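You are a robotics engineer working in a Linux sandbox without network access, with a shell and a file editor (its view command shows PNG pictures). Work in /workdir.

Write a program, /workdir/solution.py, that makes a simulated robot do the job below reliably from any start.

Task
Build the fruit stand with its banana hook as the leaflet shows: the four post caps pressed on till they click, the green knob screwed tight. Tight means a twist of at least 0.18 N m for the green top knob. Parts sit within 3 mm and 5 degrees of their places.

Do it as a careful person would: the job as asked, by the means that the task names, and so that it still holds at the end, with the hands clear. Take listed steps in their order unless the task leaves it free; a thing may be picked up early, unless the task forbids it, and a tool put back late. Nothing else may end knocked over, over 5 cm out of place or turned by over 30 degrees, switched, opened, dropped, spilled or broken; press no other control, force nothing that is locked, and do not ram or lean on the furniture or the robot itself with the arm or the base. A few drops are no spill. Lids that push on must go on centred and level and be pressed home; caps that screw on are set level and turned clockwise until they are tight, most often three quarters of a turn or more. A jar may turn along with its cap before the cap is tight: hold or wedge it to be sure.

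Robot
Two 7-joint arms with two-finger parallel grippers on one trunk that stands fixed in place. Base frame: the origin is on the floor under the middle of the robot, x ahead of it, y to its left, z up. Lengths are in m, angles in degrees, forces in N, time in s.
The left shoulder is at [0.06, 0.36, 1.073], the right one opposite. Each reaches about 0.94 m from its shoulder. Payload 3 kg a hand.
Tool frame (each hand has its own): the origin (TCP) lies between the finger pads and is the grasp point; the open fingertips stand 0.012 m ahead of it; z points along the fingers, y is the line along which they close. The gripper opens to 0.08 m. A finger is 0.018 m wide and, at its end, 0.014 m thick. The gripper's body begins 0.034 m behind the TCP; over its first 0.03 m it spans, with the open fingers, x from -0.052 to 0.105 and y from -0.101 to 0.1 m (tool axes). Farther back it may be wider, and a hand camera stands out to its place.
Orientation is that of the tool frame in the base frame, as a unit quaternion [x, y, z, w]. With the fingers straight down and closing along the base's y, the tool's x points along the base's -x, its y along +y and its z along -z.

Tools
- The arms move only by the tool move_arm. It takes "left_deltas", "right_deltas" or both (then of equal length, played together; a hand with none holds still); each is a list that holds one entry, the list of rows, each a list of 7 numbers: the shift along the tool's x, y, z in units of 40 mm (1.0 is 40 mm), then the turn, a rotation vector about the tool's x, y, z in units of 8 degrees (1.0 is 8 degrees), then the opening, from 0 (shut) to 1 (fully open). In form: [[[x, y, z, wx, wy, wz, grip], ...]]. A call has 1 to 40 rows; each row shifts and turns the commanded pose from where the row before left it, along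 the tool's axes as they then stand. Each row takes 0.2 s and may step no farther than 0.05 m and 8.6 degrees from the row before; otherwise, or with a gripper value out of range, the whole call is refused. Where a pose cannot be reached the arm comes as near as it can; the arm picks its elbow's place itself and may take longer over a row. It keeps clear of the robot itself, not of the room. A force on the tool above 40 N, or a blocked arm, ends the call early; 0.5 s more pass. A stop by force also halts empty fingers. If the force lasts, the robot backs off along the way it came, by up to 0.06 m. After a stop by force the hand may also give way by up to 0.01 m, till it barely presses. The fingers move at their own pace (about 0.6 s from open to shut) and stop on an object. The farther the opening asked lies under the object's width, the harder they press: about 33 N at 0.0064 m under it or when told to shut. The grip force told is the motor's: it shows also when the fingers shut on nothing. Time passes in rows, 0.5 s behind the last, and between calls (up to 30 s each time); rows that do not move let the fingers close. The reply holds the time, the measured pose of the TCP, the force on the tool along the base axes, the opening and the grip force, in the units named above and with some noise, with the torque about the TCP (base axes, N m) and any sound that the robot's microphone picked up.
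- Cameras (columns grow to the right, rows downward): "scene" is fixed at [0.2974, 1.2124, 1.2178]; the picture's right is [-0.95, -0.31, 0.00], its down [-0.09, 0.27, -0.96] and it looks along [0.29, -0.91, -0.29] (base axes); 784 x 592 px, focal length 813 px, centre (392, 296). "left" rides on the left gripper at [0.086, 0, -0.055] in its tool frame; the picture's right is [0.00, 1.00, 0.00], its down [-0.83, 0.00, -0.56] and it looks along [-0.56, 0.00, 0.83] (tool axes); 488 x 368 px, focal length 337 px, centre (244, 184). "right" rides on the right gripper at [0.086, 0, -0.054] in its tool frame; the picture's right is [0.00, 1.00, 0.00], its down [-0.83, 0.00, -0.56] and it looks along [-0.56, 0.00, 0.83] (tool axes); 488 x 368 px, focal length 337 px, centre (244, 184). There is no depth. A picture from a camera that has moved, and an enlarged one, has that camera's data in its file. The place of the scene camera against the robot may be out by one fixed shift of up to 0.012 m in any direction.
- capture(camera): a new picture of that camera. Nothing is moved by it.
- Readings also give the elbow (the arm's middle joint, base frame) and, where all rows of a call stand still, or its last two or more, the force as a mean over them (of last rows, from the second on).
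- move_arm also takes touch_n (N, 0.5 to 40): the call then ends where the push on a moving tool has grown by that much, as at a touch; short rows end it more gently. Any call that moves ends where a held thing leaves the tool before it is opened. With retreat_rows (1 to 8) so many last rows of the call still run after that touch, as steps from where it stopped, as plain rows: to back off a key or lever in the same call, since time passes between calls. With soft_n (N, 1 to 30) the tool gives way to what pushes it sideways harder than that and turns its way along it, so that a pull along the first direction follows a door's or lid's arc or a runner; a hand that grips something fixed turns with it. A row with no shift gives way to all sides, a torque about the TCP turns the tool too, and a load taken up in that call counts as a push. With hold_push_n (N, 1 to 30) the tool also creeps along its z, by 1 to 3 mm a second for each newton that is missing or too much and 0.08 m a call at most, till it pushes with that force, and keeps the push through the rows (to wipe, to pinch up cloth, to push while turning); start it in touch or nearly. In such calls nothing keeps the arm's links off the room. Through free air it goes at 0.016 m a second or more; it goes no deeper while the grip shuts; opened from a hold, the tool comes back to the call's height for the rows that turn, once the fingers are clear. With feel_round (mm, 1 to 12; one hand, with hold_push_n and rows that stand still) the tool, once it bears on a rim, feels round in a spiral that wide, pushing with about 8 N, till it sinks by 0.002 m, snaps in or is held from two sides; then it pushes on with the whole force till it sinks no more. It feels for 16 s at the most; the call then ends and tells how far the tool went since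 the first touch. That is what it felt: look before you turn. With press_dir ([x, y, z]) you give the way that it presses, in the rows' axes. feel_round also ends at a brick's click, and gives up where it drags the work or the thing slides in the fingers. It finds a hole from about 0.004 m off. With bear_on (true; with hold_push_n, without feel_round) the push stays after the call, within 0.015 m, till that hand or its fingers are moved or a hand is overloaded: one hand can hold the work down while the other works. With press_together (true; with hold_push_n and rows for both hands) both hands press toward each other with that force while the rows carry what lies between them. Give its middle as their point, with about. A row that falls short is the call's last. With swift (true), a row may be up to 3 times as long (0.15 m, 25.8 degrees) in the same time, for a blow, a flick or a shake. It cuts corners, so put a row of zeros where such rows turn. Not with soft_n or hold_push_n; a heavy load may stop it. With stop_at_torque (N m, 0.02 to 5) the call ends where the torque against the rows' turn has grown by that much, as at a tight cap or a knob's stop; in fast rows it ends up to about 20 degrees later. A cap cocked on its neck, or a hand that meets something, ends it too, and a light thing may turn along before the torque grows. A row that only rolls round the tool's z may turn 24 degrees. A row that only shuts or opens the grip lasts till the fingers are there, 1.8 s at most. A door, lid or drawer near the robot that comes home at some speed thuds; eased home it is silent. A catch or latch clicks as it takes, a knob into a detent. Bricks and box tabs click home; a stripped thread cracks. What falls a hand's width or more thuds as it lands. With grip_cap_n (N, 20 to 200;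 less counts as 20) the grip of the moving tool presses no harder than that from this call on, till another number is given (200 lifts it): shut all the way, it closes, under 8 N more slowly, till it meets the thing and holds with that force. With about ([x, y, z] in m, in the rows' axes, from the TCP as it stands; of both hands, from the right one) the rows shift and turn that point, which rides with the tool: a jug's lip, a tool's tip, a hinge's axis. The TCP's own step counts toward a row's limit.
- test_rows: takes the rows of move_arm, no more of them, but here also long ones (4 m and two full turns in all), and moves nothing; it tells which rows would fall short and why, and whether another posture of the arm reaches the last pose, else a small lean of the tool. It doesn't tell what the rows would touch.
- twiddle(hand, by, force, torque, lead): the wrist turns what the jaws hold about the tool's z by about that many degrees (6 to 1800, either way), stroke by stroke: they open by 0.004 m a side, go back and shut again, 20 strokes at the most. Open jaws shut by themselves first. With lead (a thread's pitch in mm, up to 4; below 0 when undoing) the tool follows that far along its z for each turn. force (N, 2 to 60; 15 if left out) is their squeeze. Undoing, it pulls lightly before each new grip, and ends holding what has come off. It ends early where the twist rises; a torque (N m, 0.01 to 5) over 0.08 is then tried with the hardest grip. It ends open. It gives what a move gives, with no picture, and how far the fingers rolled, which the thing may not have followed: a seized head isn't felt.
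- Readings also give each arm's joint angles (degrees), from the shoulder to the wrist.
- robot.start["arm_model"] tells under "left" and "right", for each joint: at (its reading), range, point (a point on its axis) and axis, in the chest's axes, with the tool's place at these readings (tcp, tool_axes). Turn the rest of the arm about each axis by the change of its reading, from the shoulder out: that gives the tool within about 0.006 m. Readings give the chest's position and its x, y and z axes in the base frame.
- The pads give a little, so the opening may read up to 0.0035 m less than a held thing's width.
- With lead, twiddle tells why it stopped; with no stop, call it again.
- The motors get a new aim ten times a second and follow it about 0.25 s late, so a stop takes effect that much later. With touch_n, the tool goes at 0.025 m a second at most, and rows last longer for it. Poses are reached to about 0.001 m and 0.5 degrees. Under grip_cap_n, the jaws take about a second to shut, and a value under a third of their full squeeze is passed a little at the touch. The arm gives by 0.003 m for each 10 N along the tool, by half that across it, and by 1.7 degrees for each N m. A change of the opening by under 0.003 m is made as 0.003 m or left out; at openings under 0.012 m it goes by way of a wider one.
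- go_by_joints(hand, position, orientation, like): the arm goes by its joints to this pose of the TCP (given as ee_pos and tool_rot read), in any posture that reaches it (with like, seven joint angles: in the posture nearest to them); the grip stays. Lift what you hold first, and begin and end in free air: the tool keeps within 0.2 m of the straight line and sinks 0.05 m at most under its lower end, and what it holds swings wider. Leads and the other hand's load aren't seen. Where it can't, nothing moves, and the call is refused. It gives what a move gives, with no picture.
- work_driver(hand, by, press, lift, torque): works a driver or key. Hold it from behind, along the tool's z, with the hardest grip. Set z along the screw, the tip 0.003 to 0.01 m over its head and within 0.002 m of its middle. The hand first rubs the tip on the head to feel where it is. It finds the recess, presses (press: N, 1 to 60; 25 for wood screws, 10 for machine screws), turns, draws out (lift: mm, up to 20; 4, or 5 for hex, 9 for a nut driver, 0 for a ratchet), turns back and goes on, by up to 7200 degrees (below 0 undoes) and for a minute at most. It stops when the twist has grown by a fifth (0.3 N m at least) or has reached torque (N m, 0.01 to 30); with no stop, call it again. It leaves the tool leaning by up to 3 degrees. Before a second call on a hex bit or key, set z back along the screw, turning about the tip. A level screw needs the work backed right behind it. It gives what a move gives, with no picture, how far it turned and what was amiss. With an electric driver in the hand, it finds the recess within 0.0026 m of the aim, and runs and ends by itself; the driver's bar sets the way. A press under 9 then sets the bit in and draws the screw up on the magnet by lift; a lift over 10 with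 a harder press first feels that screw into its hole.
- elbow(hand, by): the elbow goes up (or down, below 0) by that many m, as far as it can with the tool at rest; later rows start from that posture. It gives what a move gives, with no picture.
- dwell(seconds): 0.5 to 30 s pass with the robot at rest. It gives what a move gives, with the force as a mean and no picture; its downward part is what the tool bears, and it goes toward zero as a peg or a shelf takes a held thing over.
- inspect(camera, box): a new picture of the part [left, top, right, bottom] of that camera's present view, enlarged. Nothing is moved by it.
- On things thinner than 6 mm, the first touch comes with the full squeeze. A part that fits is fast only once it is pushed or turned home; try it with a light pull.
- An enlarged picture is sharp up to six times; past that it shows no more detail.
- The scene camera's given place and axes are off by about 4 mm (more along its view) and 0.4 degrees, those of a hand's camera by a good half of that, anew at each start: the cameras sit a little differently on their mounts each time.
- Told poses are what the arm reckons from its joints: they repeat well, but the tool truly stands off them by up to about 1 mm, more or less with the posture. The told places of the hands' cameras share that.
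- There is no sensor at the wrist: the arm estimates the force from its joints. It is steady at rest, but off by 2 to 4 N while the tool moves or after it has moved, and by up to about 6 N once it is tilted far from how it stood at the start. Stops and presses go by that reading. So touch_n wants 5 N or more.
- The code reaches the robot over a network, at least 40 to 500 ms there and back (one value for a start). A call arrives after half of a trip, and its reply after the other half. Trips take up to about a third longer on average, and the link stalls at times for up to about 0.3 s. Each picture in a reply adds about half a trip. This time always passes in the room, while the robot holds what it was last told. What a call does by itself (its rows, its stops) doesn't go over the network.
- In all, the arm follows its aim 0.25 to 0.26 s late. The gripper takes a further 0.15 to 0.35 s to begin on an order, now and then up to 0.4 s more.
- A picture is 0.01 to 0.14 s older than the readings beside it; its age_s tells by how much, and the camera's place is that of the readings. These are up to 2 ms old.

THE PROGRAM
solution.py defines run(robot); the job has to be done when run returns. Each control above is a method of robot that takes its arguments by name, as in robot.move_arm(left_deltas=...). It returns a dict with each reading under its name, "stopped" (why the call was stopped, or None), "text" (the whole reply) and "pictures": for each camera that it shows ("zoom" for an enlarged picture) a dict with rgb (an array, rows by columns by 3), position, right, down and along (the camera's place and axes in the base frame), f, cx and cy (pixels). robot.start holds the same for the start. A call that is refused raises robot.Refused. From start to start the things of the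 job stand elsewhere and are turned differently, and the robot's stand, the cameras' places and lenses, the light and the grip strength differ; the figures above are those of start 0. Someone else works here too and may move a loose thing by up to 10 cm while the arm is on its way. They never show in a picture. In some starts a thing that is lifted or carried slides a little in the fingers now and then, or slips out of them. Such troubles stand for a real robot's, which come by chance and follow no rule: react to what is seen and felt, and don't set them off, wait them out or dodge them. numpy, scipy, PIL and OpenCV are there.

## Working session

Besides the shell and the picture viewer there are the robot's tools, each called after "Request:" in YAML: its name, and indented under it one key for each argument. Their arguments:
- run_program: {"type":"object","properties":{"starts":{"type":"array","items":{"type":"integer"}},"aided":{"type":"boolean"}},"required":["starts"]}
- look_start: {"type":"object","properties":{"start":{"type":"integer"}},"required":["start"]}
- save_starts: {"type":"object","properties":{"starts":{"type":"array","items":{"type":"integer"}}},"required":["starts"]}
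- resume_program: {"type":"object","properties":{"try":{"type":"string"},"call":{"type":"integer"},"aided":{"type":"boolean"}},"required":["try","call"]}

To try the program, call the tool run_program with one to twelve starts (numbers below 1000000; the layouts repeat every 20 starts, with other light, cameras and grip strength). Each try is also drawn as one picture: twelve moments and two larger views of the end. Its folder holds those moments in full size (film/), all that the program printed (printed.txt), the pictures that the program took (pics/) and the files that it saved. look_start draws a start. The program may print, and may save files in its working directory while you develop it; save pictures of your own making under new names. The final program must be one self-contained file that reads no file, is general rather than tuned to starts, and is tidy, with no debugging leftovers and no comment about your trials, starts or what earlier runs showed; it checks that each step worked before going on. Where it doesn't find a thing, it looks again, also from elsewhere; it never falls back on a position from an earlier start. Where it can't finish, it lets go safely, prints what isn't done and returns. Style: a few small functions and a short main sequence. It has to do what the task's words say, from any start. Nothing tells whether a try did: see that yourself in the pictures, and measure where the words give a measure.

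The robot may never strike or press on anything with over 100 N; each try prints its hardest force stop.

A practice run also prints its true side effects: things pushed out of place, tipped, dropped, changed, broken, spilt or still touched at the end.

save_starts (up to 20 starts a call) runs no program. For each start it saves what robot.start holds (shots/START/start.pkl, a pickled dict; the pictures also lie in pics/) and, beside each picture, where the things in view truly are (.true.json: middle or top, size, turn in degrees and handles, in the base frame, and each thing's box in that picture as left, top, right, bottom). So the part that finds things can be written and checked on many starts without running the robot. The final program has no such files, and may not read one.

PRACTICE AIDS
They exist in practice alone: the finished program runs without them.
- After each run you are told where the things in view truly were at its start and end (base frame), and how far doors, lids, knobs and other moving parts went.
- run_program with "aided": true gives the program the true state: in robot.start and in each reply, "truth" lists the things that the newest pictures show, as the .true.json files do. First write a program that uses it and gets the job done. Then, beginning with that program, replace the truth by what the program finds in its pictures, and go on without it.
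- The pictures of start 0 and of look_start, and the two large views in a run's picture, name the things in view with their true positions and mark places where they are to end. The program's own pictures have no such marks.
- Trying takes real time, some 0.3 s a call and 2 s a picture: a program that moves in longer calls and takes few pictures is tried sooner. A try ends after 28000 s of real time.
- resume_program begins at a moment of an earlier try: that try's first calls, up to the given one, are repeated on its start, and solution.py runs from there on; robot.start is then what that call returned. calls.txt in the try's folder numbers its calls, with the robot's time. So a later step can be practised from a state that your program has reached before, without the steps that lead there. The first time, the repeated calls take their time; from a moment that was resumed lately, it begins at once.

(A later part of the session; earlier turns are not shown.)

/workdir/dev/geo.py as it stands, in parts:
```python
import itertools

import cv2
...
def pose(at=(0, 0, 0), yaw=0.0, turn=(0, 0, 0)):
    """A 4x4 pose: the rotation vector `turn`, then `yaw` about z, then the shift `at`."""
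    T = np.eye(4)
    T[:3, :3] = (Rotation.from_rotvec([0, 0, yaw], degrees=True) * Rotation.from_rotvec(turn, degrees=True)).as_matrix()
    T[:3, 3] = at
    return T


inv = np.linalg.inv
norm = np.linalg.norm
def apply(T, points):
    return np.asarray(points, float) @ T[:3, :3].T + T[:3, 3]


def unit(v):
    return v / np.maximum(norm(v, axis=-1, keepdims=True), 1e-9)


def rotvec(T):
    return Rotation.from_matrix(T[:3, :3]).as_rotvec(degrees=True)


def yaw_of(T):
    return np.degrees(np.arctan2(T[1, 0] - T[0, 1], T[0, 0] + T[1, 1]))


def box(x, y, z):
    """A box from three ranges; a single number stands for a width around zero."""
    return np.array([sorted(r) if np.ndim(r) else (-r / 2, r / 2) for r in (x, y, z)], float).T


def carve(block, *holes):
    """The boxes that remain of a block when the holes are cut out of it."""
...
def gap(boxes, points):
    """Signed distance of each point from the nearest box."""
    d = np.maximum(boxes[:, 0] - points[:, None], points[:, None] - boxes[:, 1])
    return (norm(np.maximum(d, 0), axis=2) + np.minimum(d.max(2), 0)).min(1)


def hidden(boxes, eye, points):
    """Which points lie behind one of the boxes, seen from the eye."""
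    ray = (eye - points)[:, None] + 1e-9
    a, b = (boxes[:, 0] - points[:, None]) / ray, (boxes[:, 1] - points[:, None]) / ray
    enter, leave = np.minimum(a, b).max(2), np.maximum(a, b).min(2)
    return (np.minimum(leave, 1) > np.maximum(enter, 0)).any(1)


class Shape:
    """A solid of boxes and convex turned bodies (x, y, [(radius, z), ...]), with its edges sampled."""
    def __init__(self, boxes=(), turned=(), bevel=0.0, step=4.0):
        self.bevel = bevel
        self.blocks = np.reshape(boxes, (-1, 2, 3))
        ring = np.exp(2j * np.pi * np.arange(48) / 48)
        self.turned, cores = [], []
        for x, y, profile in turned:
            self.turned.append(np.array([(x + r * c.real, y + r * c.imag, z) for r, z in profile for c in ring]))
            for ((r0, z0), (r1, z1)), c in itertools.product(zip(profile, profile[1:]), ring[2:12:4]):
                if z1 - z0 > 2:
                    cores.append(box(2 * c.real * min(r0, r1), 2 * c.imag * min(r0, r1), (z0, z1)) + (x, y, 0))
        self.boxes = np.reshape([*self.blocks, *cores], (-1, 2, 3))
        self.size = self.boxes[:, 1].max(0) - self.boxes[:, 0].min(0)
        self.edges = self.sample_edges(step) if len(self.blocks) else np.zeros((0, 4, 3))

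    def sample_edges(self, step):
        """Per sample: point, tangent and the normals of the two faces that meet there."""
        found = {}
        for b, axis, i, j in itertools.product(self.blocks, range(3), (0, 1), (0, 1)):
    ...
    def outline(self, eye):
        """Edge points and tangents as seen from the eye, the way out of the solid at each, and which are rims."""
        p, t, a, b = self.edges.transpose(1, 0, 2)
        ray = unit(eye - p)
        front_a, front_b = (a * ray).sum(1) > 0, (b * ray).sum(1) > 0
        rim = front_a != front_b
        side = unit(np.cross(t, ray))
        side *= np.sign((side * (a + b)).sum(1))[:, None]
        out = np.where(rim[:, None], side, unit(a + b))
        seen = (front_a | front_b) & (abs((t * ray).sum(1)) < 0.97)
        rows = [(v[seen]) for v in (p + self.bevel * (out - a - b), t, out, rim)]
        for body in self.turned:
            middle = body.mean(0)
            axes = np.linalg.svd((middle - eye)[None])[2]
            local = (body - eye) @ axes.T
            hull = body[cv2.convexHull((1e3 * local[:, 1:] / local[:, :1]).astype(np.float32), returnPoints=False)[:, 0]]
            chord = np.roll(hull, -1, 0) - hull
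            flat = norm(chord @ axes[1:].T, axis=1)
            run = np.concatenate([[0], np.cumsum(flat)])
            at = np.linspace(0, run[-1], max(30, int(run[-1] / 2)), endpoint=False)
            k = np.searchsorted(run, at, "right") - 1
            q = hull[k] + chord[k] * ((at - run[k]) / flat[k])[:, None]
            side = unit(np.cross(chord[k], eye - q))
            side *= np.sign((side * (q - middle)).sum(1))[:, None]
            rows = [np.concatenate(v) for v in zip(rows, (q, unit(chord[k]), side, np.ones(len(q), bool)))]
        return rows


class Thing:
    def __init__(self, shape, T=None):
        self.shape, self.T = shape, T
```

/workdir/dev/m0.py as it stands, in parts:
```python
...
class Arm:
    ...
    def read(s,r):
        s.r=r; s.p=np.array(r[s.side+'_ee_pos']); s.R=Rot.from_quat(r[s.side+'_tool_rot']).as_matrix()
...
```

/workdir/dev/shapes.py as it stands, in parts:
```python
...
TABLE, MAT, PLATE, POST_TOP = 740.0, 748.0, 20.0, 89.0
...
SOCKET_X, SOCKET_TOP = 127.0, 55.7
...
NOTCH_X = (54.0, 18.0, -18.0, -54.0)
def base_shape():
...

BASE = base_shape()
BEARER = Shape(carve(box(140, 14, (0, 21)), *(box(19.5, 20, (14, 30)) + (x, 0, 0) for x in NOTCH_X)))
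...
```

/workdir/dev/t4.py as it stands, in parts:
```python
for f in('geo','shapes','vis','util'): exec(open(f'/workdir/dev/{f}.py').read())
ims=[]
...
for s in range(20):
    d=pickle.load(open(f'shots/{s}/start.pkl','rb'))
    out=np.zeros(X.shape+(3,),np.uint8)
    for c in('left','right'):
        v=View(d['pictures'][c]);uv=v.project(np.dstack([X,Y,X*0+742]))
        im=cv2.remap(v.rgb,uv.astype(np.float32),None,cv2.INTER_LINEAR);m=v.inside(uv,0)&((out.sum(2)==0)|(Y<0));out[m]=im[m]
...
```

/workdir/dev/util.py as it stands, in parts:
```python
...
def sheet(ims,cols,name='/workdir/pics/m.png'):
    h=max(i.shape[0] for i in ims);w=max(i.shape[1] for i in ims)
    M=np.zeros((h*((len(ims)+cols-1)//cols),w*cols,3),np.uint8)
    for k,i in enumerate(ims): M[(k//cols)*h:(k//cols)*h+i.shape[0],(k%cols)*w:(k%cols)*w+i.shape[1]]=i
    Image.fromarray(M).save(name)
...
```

View /workdir/pics/m.png

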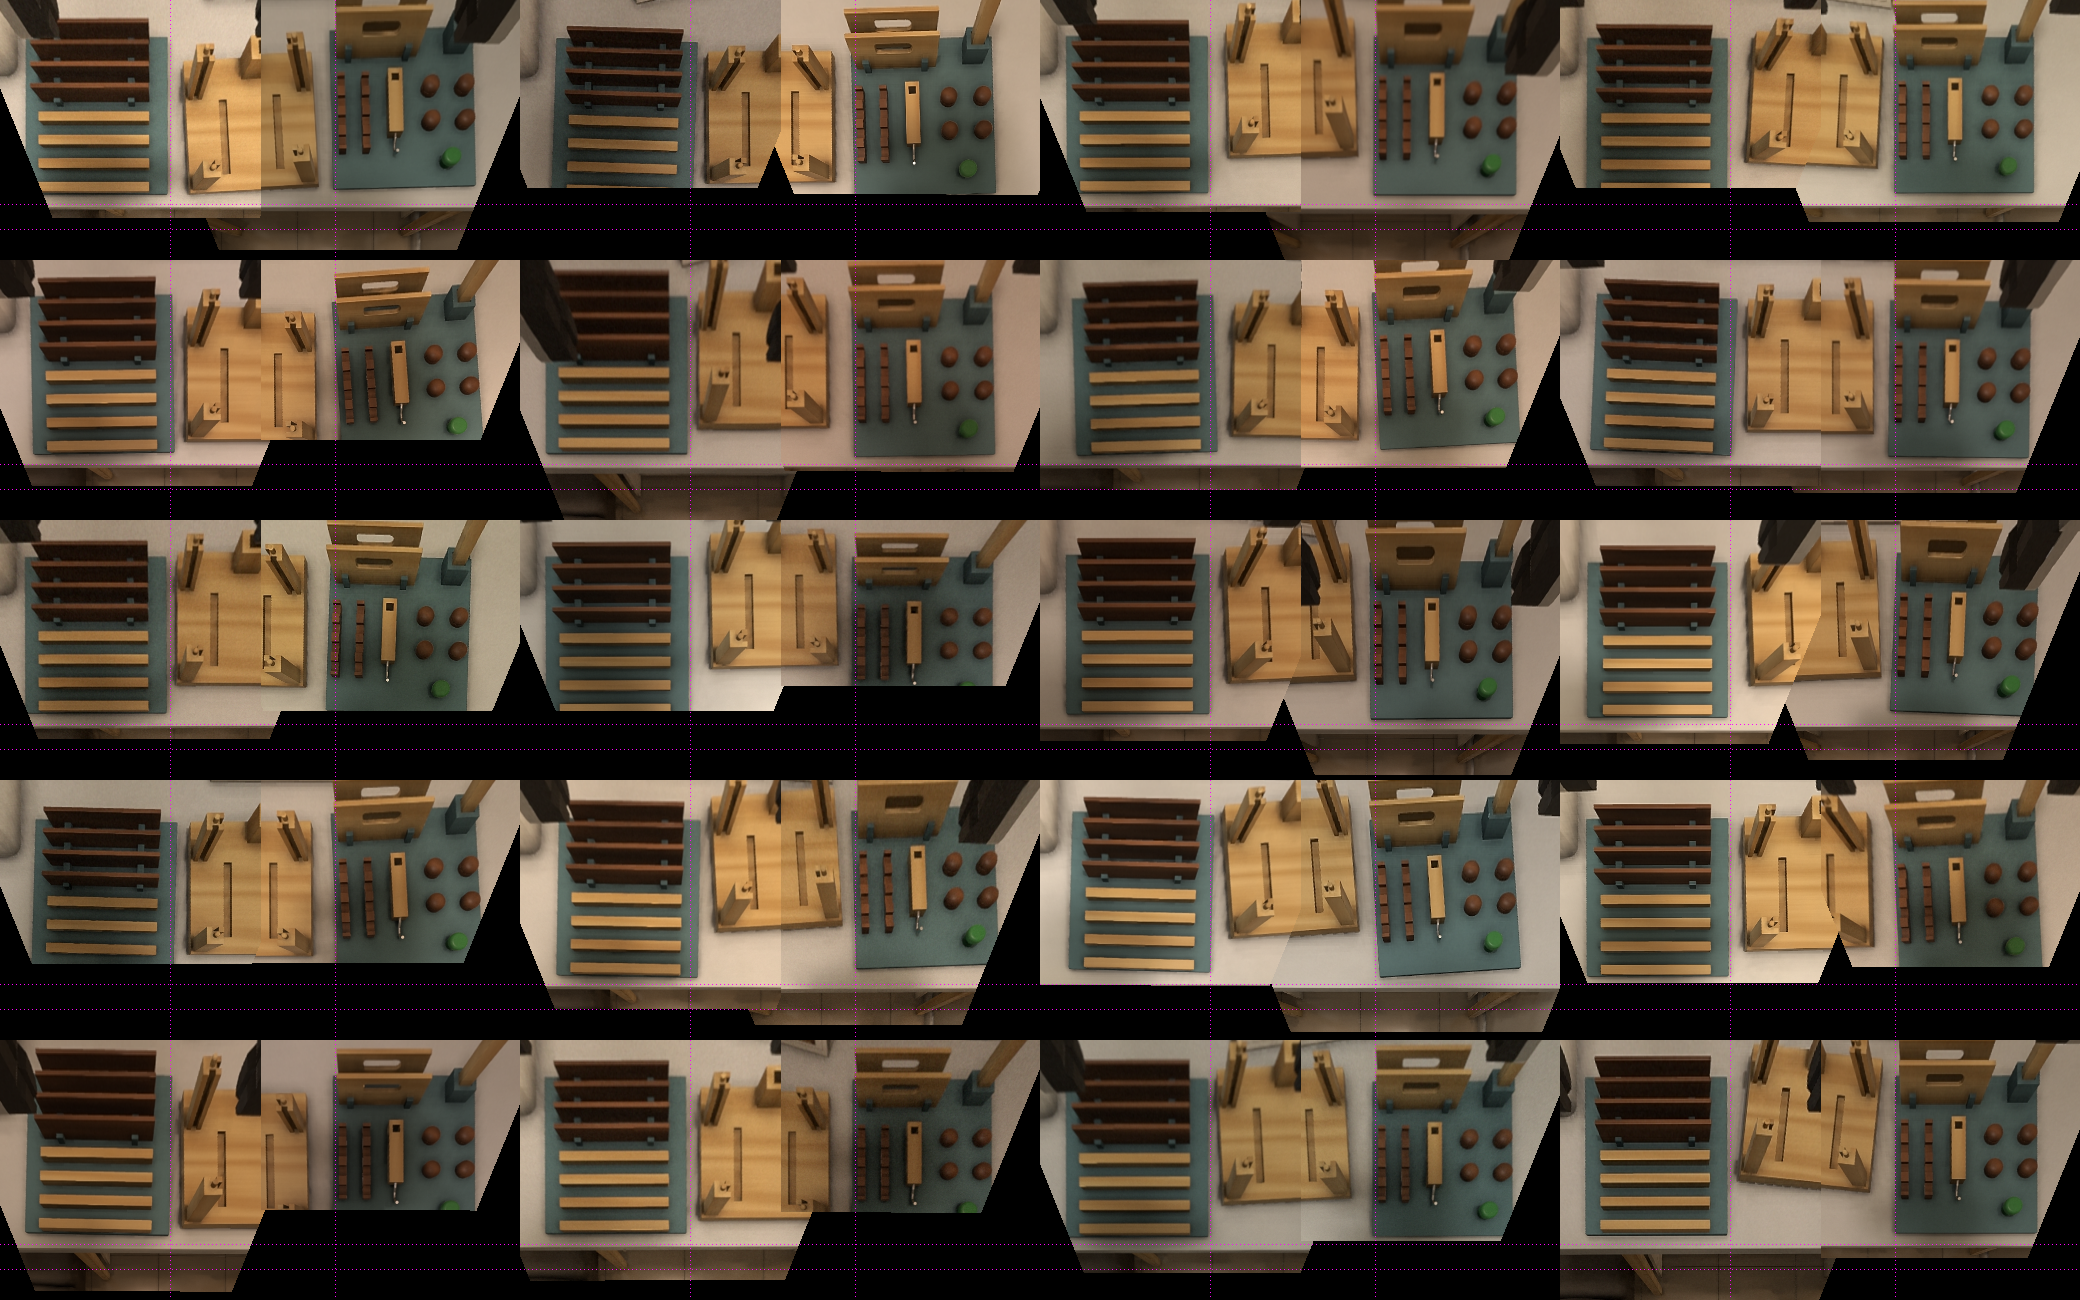

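```bash
cd /workdir
cat > dev/t5.py <<'E'
for f in('geo','shapes','vis','util'): exec(open(f'/workdir/dev/{f}.py').read())
import matplotlib; matplotlib.use('Agg'); import matplotlib.pyplot as plt
fig,ax=plt.subplots(4,5,figsize=(18,13))
for s in range(20):
    d=pickle.load(open(f'shots/{s}/start.pkl','rb'))
    c=('left','right')[s%3>0]
    im=cv2.GaussianBlur(d['pictures'][c]['rgb'].astype(np.float32),(0,0),1)[:280]
    L=np.log(im+4).reshape(-1,3)[::5]
    a=ax.flat[s];a.scatter(L[:,0]-L[:,1],L[:,1]-L[:,2],c=np.clip(im.reshape(-1,3)[::5]/220,0,1),s=2);a.set_xlim(-.8,.9);a.set_ylim(-.2,1.1);a.grid()
plt.tight_layout();plt.savefig('pics/m.png',dpi=90)
E
python3 dev/t5.py
```

```text
Traceback (most recent call last):
  File "/workdir/dev/t5.py", line 2, in <module>
    import matplotlib; matplotlib.use('Agg'); import matplotlib.pyplot as plt
    ^^^^^^^^^^^^^^^^^
ModuleNotFoundError: No module named 'matplotlib'
```

```bash
cd /workdir; cat > dev/t5.py <<'E'
for f in('geo','shapes','vis','util'): exec(open(f'/workdir/dev/{f}.py').read())
ims=[]
for s in range(20):
    d=pickle.load(open(f'shots/{s}/start.pkl','rb'))
    c=('left','right')[s%3>0]
    im=cv2.GaussianBlur(d['pictures'][c]['rgb'].astype(np.float32),(0,0),1)[:280]
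    L=np.log(im+4).reshape(-1,3)
    o=np.full((280,340,3),255,np.uint8);o[20::100]=200;o[:,60::100]=200;o[220]=0;o[:,160]=0
    u=np.clip((L[:,0]-L[:,1]+.8)*200,0,339).astype(int);v=np.clip((1.1-(L[:,1]-L[:,2]))*200,0,279).astype(int)
    o[v,u]=im.reshape(-1,3);ims.append(o)
sheet(ims,5)
E
python3 dev/t5.py
```

```text
(no output)
```

View /workdir/pics/m.png

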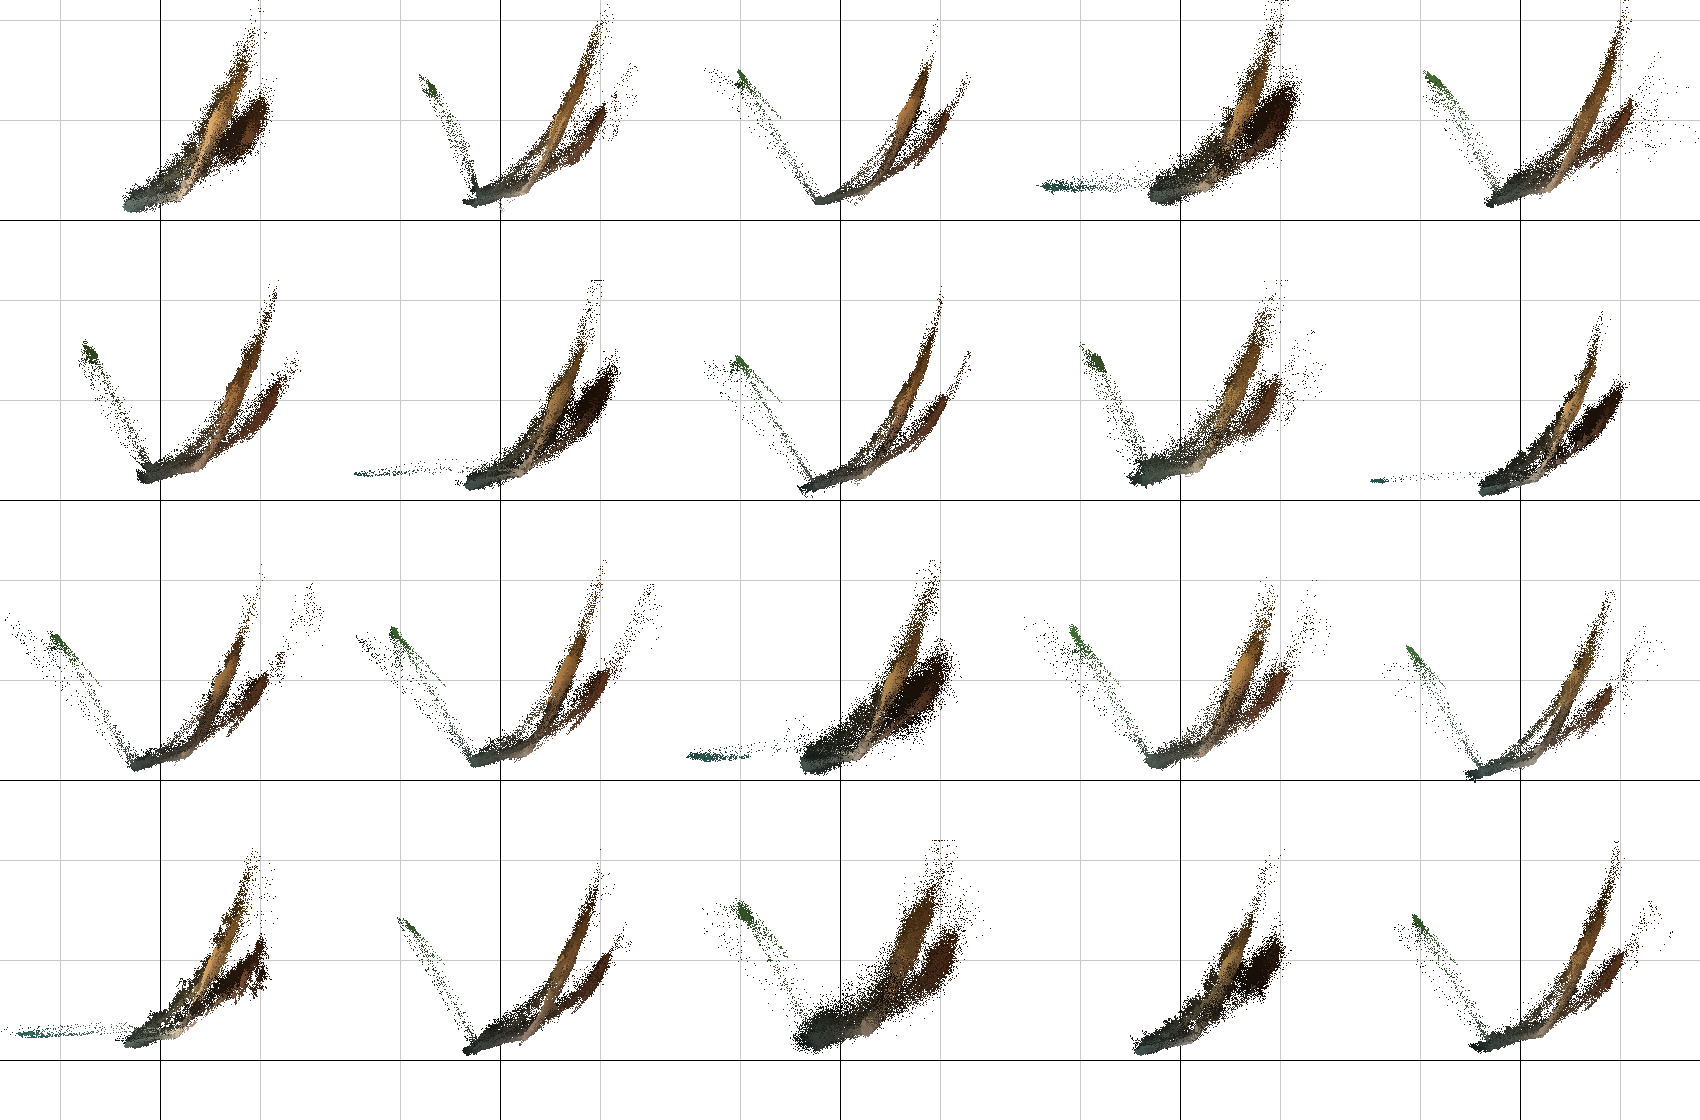

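```bash
cd /workdir; python3 - <<'E'
s=open('dev/geo.py').read()
s=s.replace("return (np.minimum(leave, 1) > np.maximum(enter, 0)).any(1)","return ((leave > np.maximum(enter, 0)) & (leave < 1)).any(1)")
s=s.replace("""        self.size = self.boxes[:, 1].max(0) - self.boxes[:, 0].min(0)
        self.edges = self.sample_edges(step) if len(self.blocks) else np.zeros((0, 4, 3))
""","""        self.edges = self.sample_edges(step) if len(self.blocks) else np.zeros((0, 4, 3))
        self.points = np.vstack([self.edges[:, 0], *(body[::4] for body in self.turned)])
        self.bounds = np.array([self.points.min(0), self.points.max(0)])
        self.corners = np.array(list(itertools.product(*self.bounds.T)))
""")
s=s[:s.index("class Thing")]+'''class Thing:
    """A shape at a pose; `kind` is set for the parts of the kit."""

    def __init__(self, shape, T, kind=None):
        self.shape, self.T, self.kind = shape, T, kind


def clearance(solid, things, enough=30.0):
    """The least distance between a solid and the things, counted up to `enough`."""
    least = enough
    for thing in things:
        for a, b in ((solid, thing), (thing, solid)):
            points = apply(inv(a.T) @ b.T, b.shape.points)
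            near = points[np.all((points > a.shape.bounds[0] - least) & (points < a.shape.bounds[1] + least), 1)]
            if len(near):
                least = min(least, gap(a.shape.boxes, near).min())
    return least
'''
s=s.replace("import itertools\n","import functools\nimport itertools\nfrom dataclasses import dataclass\n")
open('dev/geo.py','w').write(s)

s=open('dev/shapes.py').read()
s=s[:s.index("BASE = base_shape()")]+'''@functools.cache
def hand_shape(opening):
    """The gripper in its tool frame: fingers, palm, camera and wrist."""
    fingers = [box(20, side * (opening / 2 + np.array(y)), z) for side in (1, -1)
               for y, z in (((0, 14), (-11, 12)), ((7, 20), (-18, -11)), ((13, 27), (-34, -18)))]
    body = [box(42, 202, (-60, -34)), box(62, 204, (-110, -60)), box((-52, -30), 34, (-98, -56)),
            box((30, 80), 12, (-100, -60)), box((72, 105), 28, (-75, -38)), box(92, (-100, 92), (-150, -110)),
            box(100, 100, (-260, -150))]
    return Shape(fingers + body, step=9.0)


@dataclass(frozen=True, eq=False)
class Kind:
    """One kind of part: how it looks, how it is held and how it goes in."""
    name: str
    count: int
    shape: Shape
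    colour: str
    footprint: np.ndarray    # a box that the part fills
    turns: tuple = (0, 180)  # turns about z that leave it the same
    width: float = 0         # between the fingers
    grip_z: float = 0        # height of the TCP over its foot
    grip_x: tuple = (0,)     # places along it for the TCP, best first
    depth: float = 0         # how far it travels in its guide


QUARTERS = (0, 90, 180, 270)
ROUND = tuple(range(0, 360, 30))
BASE = Kind("base", 1, base_shape(), "light", box((-102, 148), 260, (15, 20)), (0,))
BEARER = Kind("bearer", 2, Shape(carve(box(140, 14, (0, 21)), *(box(19.5, 20, (14, 30)) + (x, 0, 0) for x in NOTCH_X))),
              "dark", box(140, 14, (0, 14)), width=14, grip_z=20.5, grip_x=(0, 36, -36), depth=6)
SLAT = Kind("slat", 4, Shape([box(208, 18, (0, 14))], bevel=1.0),
            "light", box(208, 18, (0, 14)), width=18, grip_z=14.5, grip_x=(0, 15, -15, 30, -30), depth=7)
END_BOARD = Kind("end board", 2, Shape([box(155, 8, (0, 68))], bevel=1.0),
                 "light", box(155, 8, (26, 68)), width=8, grip_z=67, grip_x=(0, 15, -15, 30, -30), depth=69)
LONG_BOARD = Kind("long board", 4, Shape([box(209, 8, (0, 34))], bevel=1.0),
                  "dark", box(209, 8, (12, 34)), width=8, grip_z=34, grip_x=(0, 15, -15, 37, -37), depth=69)
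CAP = Kind("cap", 4, Shape(turned=[(0, 0, [(16, 0), (16, 13.1), (12, 18.2), (7, 20.3), (0, 21)])]),
           "dark", box(28, 28, (0, 13)), ROUND, width=32, grip_z=14.5, depth=8)
MAST = Kind("mast", 1, Shape([box(22, 22, (0, 220)), box(13, 13, (220, 239.5))],
                             [(0, 0, [(2.9, 239.5), (2.9, 250), (2, 251)])], bevel=1.0),
            "light", box(22, 22, (45, 130)), QUARTERS, width=13, grip_z=234, depth=SOCKET_TOP - PLATE)
HOOK_ARM = Kind("hook arm", 1, Shape(carve(box((-100, 16), 26, (0, 20)), box(14, 14, (-1, 30)))),
                "light", box((-100, 16), 26, (0, 20)), (0,), width=26, grip_z=17, grip_x=(-35, -50), depth=19.5)
KNOB = Kind("knob", 1, Shape(turned=[(0, 0, [(12, 0), (12, 13)]),
                                     (0, 0, [(12, 13), (16, 16.3), (16, 22.8), (14.6, 25.4), (13.3, 26.7), (0, 27)])]),
            "green", box(28, 28, (16, 24)), ROUND, width=32, grip_z=20, depth=11)
PARTS = (BEARER, SLAT, END_BOARD, LONG_BOARD, CAP, MAST, HOOK_ARM, KNOB)
'''
open('dev/shapes.py','w').write(s)
E
cat > dev/vis.py <<'E'


# ---------------------------------------------------------------- seeing

def camera_pose(picture):
    T = pose(1000 * np.asarray(picture["position"]))
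    T[:3, :3] = Rotation.from_matrix(np.transpose([picture[k] for k in ("right", "down", "along")])).as_matrix()
    return T


def chroma(rgb):
    log = np.log(cv2.GaussianBlur(np.asarray(rgb, np.float32), (0, 0), 1.0) + 4)
    return log[..., :2] - log[..., 1:], log.mean(2)


def white_of(picture):
    """The tint of the table top, which serves as white."""
    tint, light = chroma(picture["rgb"])
    pale = tint[..., 1] < 0.3
    return np.median(tint[pale & (light >= np.percentile(light[pale], 85))], 0)


class View:
    """A picture with its camera's pose; `blockers` are the robot's hands as they stood."""

    def __init__(self, picture, T, white, blockers):
        self.image = cv2.GaussianBlur(np.asarray(picture["rgb"], np.float32), (0, 0), 0.7)
        self.f, self.centre = picture["f"], np.array([picture["cx"], picture["cy"]]) - 0.5
        self.T, self.white, self.blockers = T, white, blockers

    @property
    def eye(self):
        return self.T[:3, 3]

    @functools.cached_property
    def colours(self):
        red, yellow = np.moveaxis(chroma(self.image)[0] - self.white, 2, 0)
        wood = (red > 0.05) & (red + yellow > 0.3)
        return {"light": wood & (yellow > 1.45 * red), "dark": wood & (yellow <= 1.45 * red),
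                "green": (red < -0.2) & (yellow > 0.2), "mat": (red < -0.1) & (yellow < 0.15)}

    def project(self, points):
        local = apply(inv(self.T), points)
        return self.centre + self.f * local[..., :2] / np.maximum(local[..., 2:], 1)

    def shows(self, points, things=()):
        """Which points lie in the picture with neither a hand nor one of the things before them."""
        uv = self.project(points)
        shown = np.all((uv > 3) & (uv < np.array(self.image.shape[1::-1]) - 4), 1)
        for thing in (*things, *self.blockers):
            back = inv(thing.T)
            eye, local = apply(back, self.eye), apply(back, points)
            test = np.flatnonzero(shown)
            if gap(thing.shape.bounds[None], eye[None])[0] > 0:
                test = test[hidden(thing.shape.bounds[None], eye, local[test])]
            shown[test] = ~hidden(thing.shape.boxes, eye, local[test])
        return shown

    def edges(self, thing, others):
        """Points and tangents of the thing's edges that show in this view."""
        p, t, out = thing.shape.outline(apply(inv(thing.T), self.eye))
        p, t, out = apply(thing.T, p), t @ thing.T[:3, :3].T, out @ thing.T[:3, :3].T
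        shown = self.shows(p + (0.2 + thing.shape.bevel / 2) * out + 1.5 * unit(self.eye - p), {thing, *others})
        return p[shown], t[shown]

    def measure(self, p, t, reach):
        """For each model edge: its normal, the offsets and strengths of picture edges near it, and mm a pixel."""
        uv = self.project(p)
        along = unit(self.project(p + 0.1 * t) - uv)
        across = along[:, ::-1] * (1, -1)
        normal = unit(np.cross(t, self.eye - p))
        rate = ((self.project(p + 0.1 * normal) - uv) * across).sum(1) / 0.1
        span = int(np.clip(reach * np.median(abs(rate)), 3, 50)) + 2
        steps = np.arange(-span, span + 1)
        profile = 0
        for k in (-3, -1.5, 0, 1.5, 3):
            grid = (uv[:, None] + k * along[:, None] + steps[:, None] * across[:, None]).astype(np.float32)
            profile = profile + cv2.remap(self.image, grid, None, cv2.INTER_CUBIC, borderMode=cv2.BORDER_REPLICATE) / 5
        change = (profile[:, 2:] - profile[:, :-2]) / 2
        grey = change.mean(2, keepdims=True)
        slope = np.sqrt(grey[..., 0] ** 2 + 4 * ((change - grey) ** 2).mean(2))
        before, here, after = slope[:, :-2], slope[:, 1:-1], slope[:, 2:]
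        peak = (here > before) & (here >= after)
        offset = steps[2:-2] + peak * 0.5 * (after - before) / np.maximum(2 * here - before - after, 1e-6)
        strength = peak * here ** 2 / (here ** 2 + (0.025 * (25 + profile[:, 2:-2].mean(2))) ** 2)
        best = np.argsort(-strength, 1)[:, :5]
        offset, strength = np.take_along_axis(offset, best, 1), np.take_along_axis(strength, best, 1)
        return normal, offset / rate[:, None], strength, 1 / abs(rate)


def freedom(members, shift, turn, frame=None):
    """An unknown rigid motion of some things or views, with its spread along and about the axes of a frame.

    Without a frame, each member moves in its own."""
    sigma = np.maximum(np.hstack([np.broadcast_to(shift, 3), np.broadcast_to(turn, 3)]), 1e-3)
    return {m: m.T if frame is None else frame for m in members}, sigma


def fit(views, things, freedoms, others=(), reach=4.0):
    """Move things and views within their freedoms till the things' edges lie on those in the pictures.

    Returns for each thing the share of its edges that match, in the direction of edges that matches least."""
    home = {m: m.T for frames, _ in freedoms for m in frames}
    sigma = np.hstack([s for _, s in freedoms])
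    x = np.zeros(len(sigma))
    for widths in (reach * np.array([0.6, 0.45, 0.3, 0.2]), reach * np.array([0.15, 0.1, 0, 0])):
        rows = []
        for view, (index, thing) in itertools.product(views, enumerate(things)):
            p, t = view.edges(thing, [*things, *others])
            if not len(p):
                continue
            normal, offset, strength, pixel = view.measure(p, t, max(2.5 * widths[0], 1.5))
            J = np.zeros((len(p), len(freedoms), 6))
            for k, (frames, _) in enumerate(freedoms):
                for member, sign in ((thing, 1), (view, -1)):
                    if member in frames:
                        n = normal @ frames[member][:3, :3]
                        J[:, k] += sign * np.hstack([n, np.radians(np.cross(apply(inv(frames[member]), p), n))])
            J = J.reshape(len(p), -1)
            group = 3 * index + abs(t @ thing.T[:3, :3]).argmax(1) * (len(thing.shape.blocks) > 0)
            rows.append((J, offset + (J @ x)[:, None], strength, pixel, group))
        if not rows:
            return dict.fromkeys(things, 0.0)
        J, offset, strength, pixel, group = map(np.concatenate, zip(*rows))
        for width in np.repeat(widths, 3):
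            tolerance = np.hypot(width, 0.15 + 0.5 * pixel)
            miss = offset - (J @ x)[:, None]
            weight = strength * np.exp(-0.5 * (miss / tolerance[:, None]) ** 2)
            total = weight.sum(1)
            trust = 0.25 / (total + 0.15) / tolerance ** 2
            H = (J.T * trust * total) @ J + np.diag(sigma ** -2)
            x = x + np.linalg.solve(H, J.T @ (trust * (weight * miss).sum(1)) - x / sigma ** 2)
        for member, T in home.items():
            for (frames, _), step in zip(freedoms, x.reshape(-1, 6)):
                if member in frames:
                    T = frames[member] @ pose(step[:3], turn=step[3:]) @ inv(frames[member]) @ T
            member.T = T
    seen = np.bincount(group, minlength=3 * len(things)).reshape(-1, 3)
    matched = np.bincount(group, weight.max(1) > 0.2, 3 * len(things)).reshape(-1, 3)
    overall = matched.sum(1) / (seen.sum(1) + 3)
    return dict(zip(things, ((matched + 3 * overall[:, None]) / (seen + 3)).min(1)))


CELL = 2.0
GRID = np.stack(np.meshgrid(np.arange(500, 980, CELL), np.arange(-560, 560, CELL)), -1)


def occupancy(views, colour, heights):
    """A map of the bench: how many of the views show that colour at all these heights."""
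    votes, count = 0, 0
    for view in views:
        filled, known = True, True
        for z in heights:
            points = np.dstack([GRID, np.full(GRID.shape[:2], z)])
            uv = view.project(points).astype(np.float32)
            filled = filled & (cv2.remap(view.colours[colour].astype(np.uint8), uv, None, cv2.INTER_NEAREST) > 0)
            coarse = points[::4, ::4]
            shown = view.shows(coarse.reshape(-1, 3)).reshape(coarse.shape[:2])
            known = known & shown.repeat(4, 0).repeat(4, 1)
        votes, count = votes + (filled & known), count + known
    return (votes / np.maximum(count, 1)).astype(np.float32)


def proposals(views, kind, floor, count):
    """Poses at which a patch of the kind's colour has the size of its footprint, best first."""
    low, high = kind.footprint
    chart = occupancy(views, kind.colour, floor + np.linspace(low[2] + 1, high[2] - 1, 3))
    length, width = np.round((high - low)[:2] / CELL).astype(int) - 1 | 1
    size, middle = int(np.hypot(*chart.shape)), (np.array(chart.shape[::-1]) - 1) / 2
    best, best_yaw = np.zeros_like(chart), np.zeros_like(chart)
    for yaw in range(0, 180 if kind.turns != ROUND else 1, 3):
        A = cv2.getRotationMatrix2D(tuple(middle), yaw, 1) + np.array([[0, 0, size / 2 - middle[0]], [0, 0, size / 2 - middle[1]]])
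        turned = cv2.warpAffine(chart, A, (size, size))
        sides, ends = cv2.blur(turned, (length, 3)), cv2.blur(turned, (3, width))
        around = [np.roll(band, way * (extent // 2 + 4), axis)
                  for band, extent, axis in ((sides, width, 0), (ends, length, 1)) for way in (1, -1)]
        score = cv2.blur(turned, (length, width)) - 0.7 * np.max(around, 0) - 0.3 * np.mean(around, 0)
        score = cv2.warpAffine(score, A, chart.shape[::-1], flags=cv2.WARP_INVERSE_MAP | cv2.INTER_LINEAR)
        best_yaw[score > best] = yaw
        best = np.maximum(best, score)
    for _ in range(count):
        cell = np.unravel_index(best.argmax(), best.shape)
        if best[cell] < 0.25:
            return
        T = pose((*GRID[cell], floor), best_yaw[cell])
        local = (GRID - GRID[cell]) @ T[:2, :2]
        best[np.all(abs(local) < (high - low)[:2] / 2 + 8, 2)] = 0
        yield T


def find(views, kind, count, known):
    """Up to `count` things of this kind in the views, clear of the known things."""
    floor, found = TABLE if kind is BASE else MAT - 1, []
    for T in proposals(views, kind, floor, count + 3):
        tries = []
        for turn in {BASE: QUARTERS, HOOK_ARM: (0, 180), MAST: (0, 30, 60)}.get(kind, (0,)):
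            thing = Thing(kind.shape, T @ pose(yaw=turn) @ pose(-kind.footprint.mean(0) * (1, 1, 0)), kind)
            for reach in (6, 3):
                own = freedom([thing], (6, 6, 0 if kind is BASE else 3), (0, 0, 0 if kind.turns == ROUND else 6))
                share = fit(views, [thing], [own, *(freedom([v], 2, 0.2) for v in views)], known + found, reach)[thing]
            tries.append((share, thing))
        share, thing = max(tries, key=lambda pair: pair[0])
        if share > 0.4 and clearance(thing, known + found) > -2 and len(found) < count:
            found.append(thing)
    return found
E
python3 - <<'E'
s=open('/workdir/dev/geo.py').read()
s=s.replace("Edge points and tangents as seen from the eye, the way out of the solid at each, and which are rims.","Edge points as seen from the eye, their tangents and the way out of the solid at each.")
s=s.replace("rows = [(v[seen]) for v in (p + self.bevel * (out - a - b), t, out, rim)]","rows = [v[seen] for v in (p + self.bevel * (out - a - b), t, out)]").replace("(q, unit(chord[k]), side, np.ones(len(q), bool))","(q, unit(chord[k]), side)")
open('/workdir/dev/geo.py','w').write(s)
s=open('/workdir/dev/vis.py').read()
s=s.replace("""            for reach in (6, 3):
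""","""            copies = [copy.copy(view) for view in views]
            for reach in (6, 3):
""").replace("share = fit(views, [thing], [own, *(freedom([v], 2, 0.2) for v in views)]","share = fit(copies, [thing], [own, *(freedom([v], 1.5, 0.15) for v in copies)]")
open('/workdir/dev/vis.py','w').write(s)
E
sed -i 's/^import functools/import copy\nimport functools/' dev/geo.py
cat > dev/arm.py <<'E'


# ---------------------------------------------------------------- the arms

DOWN = pose(turn=(0, 180, 0))
REACH = 714.0


class Setback(Exception):
    """A step did not work, and may be tried again."""


def up(height):
    return pose((0, 0, height))


def lean(angle):
    return pose(turn=(0, angle, 0))


class Arm:
    def __init__(self, robot, side):
        self.robot, self.side, self.sign = robot, side, 1 if side == "left" else -1
        self.opening, self.held, self.in_hand = 80.0, None, None
        self.read(robot.start)
        self.picture = robot.start["pictures"][side]
        self.mount = inv(self.T) @ camera_pose(self.picture)
        self.white = white_of(self.picture)

    def read(self, reply):
        self.reply = reply
        self.T = pose(1000 * np.asarray(reply[self.side + "_ee_pos"]))
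        self.T[:3, :3] = Rotation.from_quat(reply[self.side + "_tool_rot"]).as_matrix()
        self.width = 1000 * reply[self.side + "_grip_width"]
        if self.held:
            self.held.T = self.T @ self.in_hand

    def hand(self, T=None, opening=None):
        return Thing(hand_shape(round(self.width if opening is None else opening)), self.T if T is None else T)

    def heading(self, T):
        """The tool's yaw, counted within the turn that this wrist can make."""
        return (yaw_of(T @ DOWN) + 70 * self.sign + 180) % 360 - 180 - 70 * self.sign

    def reaches(self, T):
        arm = apply(T, (0, 0, -207)) - (60, 360 * self.sign, 1073)
        along = arm @ T[:3, 2]
        wrist = np.hypot(norm(arm - along * T[:3, 2]) - 88, along)
        return wrist < REACH and abs(self.heading(T) + 70 * self.sign) < 135

    def blend(self, A, B, shift, turn):
        """The pose with these shares of the shift and of the turn from A to B."""
        yaws = self.heading(A), self.heading(B)
        a, b = (rotvec(pose(yaw=-yaw) @ T @ DOWN) for yaw, T in zip(yaws, (A, B)))
        return pose(A[:3, 3] + shift * (B - A)[:3, 3], yaws[0] + turn * (yaws[1] - yaws[0]), a + turn * (b - a)) @ DOWN

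    def line(self, A, B, step=35.0):
        angle = abs(self.heading(B) - self.heading(A)) + np.degrees(norm(B[:3, 2] - A[:3, 2]))
        n = int(max(norm((B - A)[:3, 3]) / step, angle / 8)) + 1
        return [self.blend(A, B, k / n, k / n) for k in range(1, n + 1)]

    def rows(self, poses):
        steps = [inv(A) @ B for A, B in zip([self.T, *poses], poses)]
        return [[*map(float, D[:3, 3] / 40), *map(float, rotvec(D) / 8), float(self.opening / 80)] for D in steps]

    def follow(self, poses, **options):
        """Run through the poses; returns why the arm stopped early, or None."""
        rows = self.rows(poses)
        for first in range(0, len(rows), 40):
            self.read(self.robot.move_arm(**{self.side + "_deltas": [rows[first:first + 40]]}, **options))
            if self.reply["stopped"]:
                return self.reply["stopped"]
        return None

    def go(self, *goals, step=35.0, **options):
        poses = [T for A, B in zip([self.T, *goals], goals) for T in self.line(A, B, step)]
        return self.follow(poses + poses[-1:], **options)

    def grip(self, opening):
        self.opening = min(opening, 80.0)
        self.follow([self.T])

    def aimed(self, target, yaw, tilt, distance):
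        """The tool's pose from which its camera looks at the target."""
        camera = pose(target, yaw) @ DOWN @ lean(tilt) @ pose(turn=rotvec(self.mount)) @ up(-distance)
        return camera @ inv(self.mount)


def move_both(arms, paths, **options):
    reply = arms[0].robot.move_arm(**{arm.side + "_deltas": [arm.rows(path)] for arm, path in zip(arms, paths)}, **options)
    for arm in arms:
        arm.read(reply)
    return reply["stopped"]
E
cat > dev/cell.py <<'E'


# ---------------------------------------------------------------- the bench

class Bench:
    """The robot and all that it knows: the stand as far as it is built, and the loose parts."""

    def __init__(self, robot):
        self.robot = robot
        self.arms = Arm(robot, "left"), Arm(robot, "right")
        self.stand, self.loose = [], []

    @property
    def base(self):
        return self.stand[0]

    def other(self, arm):
        return self.arms[arm is self.arms[0]]

    def built(self, kind):
        return [thing for thing in self.stand if thing.kind is kind]

    def obstacles(self, *excepted):
        return [thing for thing in self.stand + self.loose if thing not in excepted]

    def look(self, arm, points=None):
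        """A view from this arm's camera, enlarged round the points if there are any."""
        hands = [a.hand() for a in self.arms]
        view = View(arm.picture, arm.T @ arm.mount, arm.white, hands)
        size = np.array(view.image.shape[1::-1])
        uv = np.clip(view.project(points), 0, size) if points is not None else np.array([0 * size, size])
        half = size * np.clip(np.max(np.ptp(uv, axis=0) / size), 0.2, 1) / 2
        middle = np.clip((uv.min(0) + uv.max(0)) / 2, half, size - half)
        if half[0] > 0.45 * size[0]:
            picture = self.robot.capture(camera=arm.side)["pictures"][arm.side]
        else:
            corners = [int(v) for v in (*(middle - half), *(middle + half))]
            picture = self.robot.inspect(camera=arm.side, box=corners)["pictures"]["zoom"]
        return View(picture, view.T, arm.white, hands)

    def route(self, arm, goal):
        """Poses that lead up, across and down to the goal, clear of all that is known."""
        things = self.obstacles(arm.held) + [self.other(arm).hand()]

        def room(T):
            solids = [arm.hand(T)] + ([Thing(arm.held.shape, T @ arm.in_hand)] if arm.held else [])
            return min(clearance(solid, things) for solid in solids) - 8 * (not arm.reaches(T))

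        wanted, options = min(20, room(arm.T) - 1, room(goal) - 1), []
        for rise, (first, last) in itertools.product((0, 25, 50, 80, 120, 170), ((0, 1), (0.5, 1), (0, 0.5))):
            height = max(arm.T[2, 3], goal[2, 3]) + rise
            A, B = (up(height - T[2, 3]) @ T for T in (arm.T, goal))
            way = [arm.T, A, arm.blend(A, B, first, 0), arm.blend(A, B, last, 1), B, goal]
            poses = [T for P, Q in zip(way, way[1:]) if not np.allclose(P, Q, atol=1e-6) for T in arm.line(P, Q)]
            options.append((min(map(room, poses), default=wanted), poses))
            if options[-1][0] >= wanted:
                break
        return max(options, key=lambda option: option[0])[1]

    def travel(self, arm, goal):
        stopped = arm.follow(self.route(arm, goal) + [goal])
        if stopped:
            raise Setback(f"the {arm.side} arm stopped on its way: {stopped}")

    def stand_by(self, arm, target=(650, 0, 800), tilt=-22):
        """Bring this arm aside, with its camera on the work."""
        goal = arm.aimed(target, -55 * arm.sign, tilt, 520)
        if norm((goal - arm.T)[:3, 3]) > 30 or norm(rotvec(inv(goal) @ arm.T)) > 3:
            self.travel(arm, goal)

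    def tour(self, shift=0):
        """Views of the whole bench, three from each hand."""
        views = {}
        for arm in self.arms:
            self.stand_by(self.other(arm))
            views[arm] = []
            for x, y, yaw, distance in ((740, 300, 0, 450), (760, 240, 90, 450), (720, 0, 45, 430)):
                self.travel(arm, arm.aimed((x - shift, y * arm.sign, MAT), -yaw * arm.sign, 0, distance + 2 * shift))
                views[arm].append(self.look(arm))
        self.stand_by(self.arms[1])
        return views

    def calibrate(self, views):
        """Correct the cameras' mounts, so that all views agree on where things are."""
        things = self.stand + self.loose
        before = {arm: own[0].T for arm, own in views.items()}
        for reach in (4, 2):
            freedoms = [freedom(own, 3, 0.3) for own in views.values()]
            freedoms += [freedom([thing], (3, 3, 0 if thing.kind is BASE else 1), (0, 0, 2)) for thing in things]
            fit(sum(views.values(), []), things, freedoms, reach=reach)
        for arm, own in views.items():
            arm.mount = arm.mount @ inv(before[arm]) @ own[0].T

    def survey(self):
        """Find the base and all parts that are not built in yet."""
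        for shift in (0, 30):
            views = self.tour(shift)
            every = sum(views.values(), [])
            bases = find(every, BASE, 1, [])
            if not bases:
                continue
            self.move_stand(bases[0].T) if self.stand else self.stand.append(bases[0])
            self.loose = []
            for kind in PARTS:
                self.loose += find(every, kind, kind.count - len(self.built(kind)), self.obstacles())
            self.calibrate(views)
            if len(self.stand + self.loose) == 1 + sum(kind.count for kind in PARTS):
                return
        if not self.stand:
            raise Setback("the base is not to be seen")

    def move_stand(self, T):
        motion = T @ inv(self.base.T)
        for thing in self.stand:
            thing.T = motion @ thing.T
E
cat > dev/hooks.py <<'E'


# ---- development hooks
import pickle as _pk, time as _tm
np.set_printoptions(precision=2, suppress=True, linewidth=200)
_LOG = []
_fit = fit
_SAVE = [True]
def _name(t): return t.kind.name if t.kind else 'hand'
def fit(views, things, freedoms, others=(), reach=4.0):
    before = [t.T for t in things]
    r = _fit(views, things, freedoms, others, reach)
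    if _SAVE[0]:
        _LOG.append(dict(views=[(v.id, v.T) for v in views], things=[(_name(t), t.T, b, r[t]) for t, b in zip(things, before)],
                         others=[(_name(t), t.T) for t in others if t not in things], call=_CALLS[0]))
    return r
_find = find
def find(*a):
    _SAVE[0] = False
    try: return _find(*a)
    finally: _SAVE[0] = True
_VIEWS = []
_CALLS = [0]
_look = Bench.look
def _look2(self, arm, points=None):
    v = _look(self, arm, points)
    v.id = len(_VIEWS)
    _VIEWS.append(dict(call=_CALLS[0], side=arm.side, T=v.T, f=v.f, centre=v.centre, white=v.white, hands=[(a.T, a.width) for a in self.arms]))
    return v
Bench.look = _look2
class _Spy:
    def __init__(s, robot): s.r = robot; s.start = robot.start; s.Refused = robot.Refused; s.out = open('trace.txt', 'w')
    def __getattr__(s, name):
        def call(**k):
            _CALLS[0] += 1
            r = getattr(s.r, name)(**k)
            if name not in ('capture', 'inspect'):
                side = 'left' if 'left_deltas' in k or k.get('hand') == 'left' else 'right'
                extra = [l for l in r['text'].split('\n') if not l.startswith(('t:', 'left_', 'right_', 'chest', 'left joints', 'right joints'))]
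                print(_CALLS[0], name, side, {a: (len(b[0]) if 'deltas' in a else b) for a, b in k.items()}, r.get(side + '_ee_pos'), 'F', r.get(side + '_wrist_force'), 'w', r.get(side + '_grip_width'), r.get(side + '_joint angles'), r['stopped'] or '', *extra, file=s.out, flush=True)
            return r
        return call
_SPY = []
def dbg(*a): print('#', _CALLS[0], *a, file=_SPY[0].out, flush=True)
_run = run
def run(robot):
    _SPY.append(_Spy(robot))
    try: _run(_SPY[0])
    finally: _pk.dump((_VIEWS, _LOG), open('log.pkl', 'wb'))
    for _ in range(0): print()
E
cat > dev/main.py <<'E'


def run(robot):
    bench = Bench(robot)
    m=[a.mount for a in bench.arms]
    t=_tm.time()
    bench.survey()
    print(_tm.time()-t)
    for a,b in zip(bench.arms,m): print(a.white,a.mount[:3,3],rotvec(inv(b)@a.mount))
    for t in bench.stand+bench.loose: print(t.kind.name,apply(t.T,t.shape.bounds.mean(0)*(1,1,0)).round(1),yaw_of(t.T).round(1))
E
cat > dev/build.sh <<'E'
cd /workdir/dev; cat geo.py shapes.py vis.py arm.py cell.py $(ls steps.py 2>/dev/null) ${1:-main.py} hooks.py > ../solution.py; cd ..; python3 -c "import solution"
E
sh dev/build.sh
```

```text
(no output)
```

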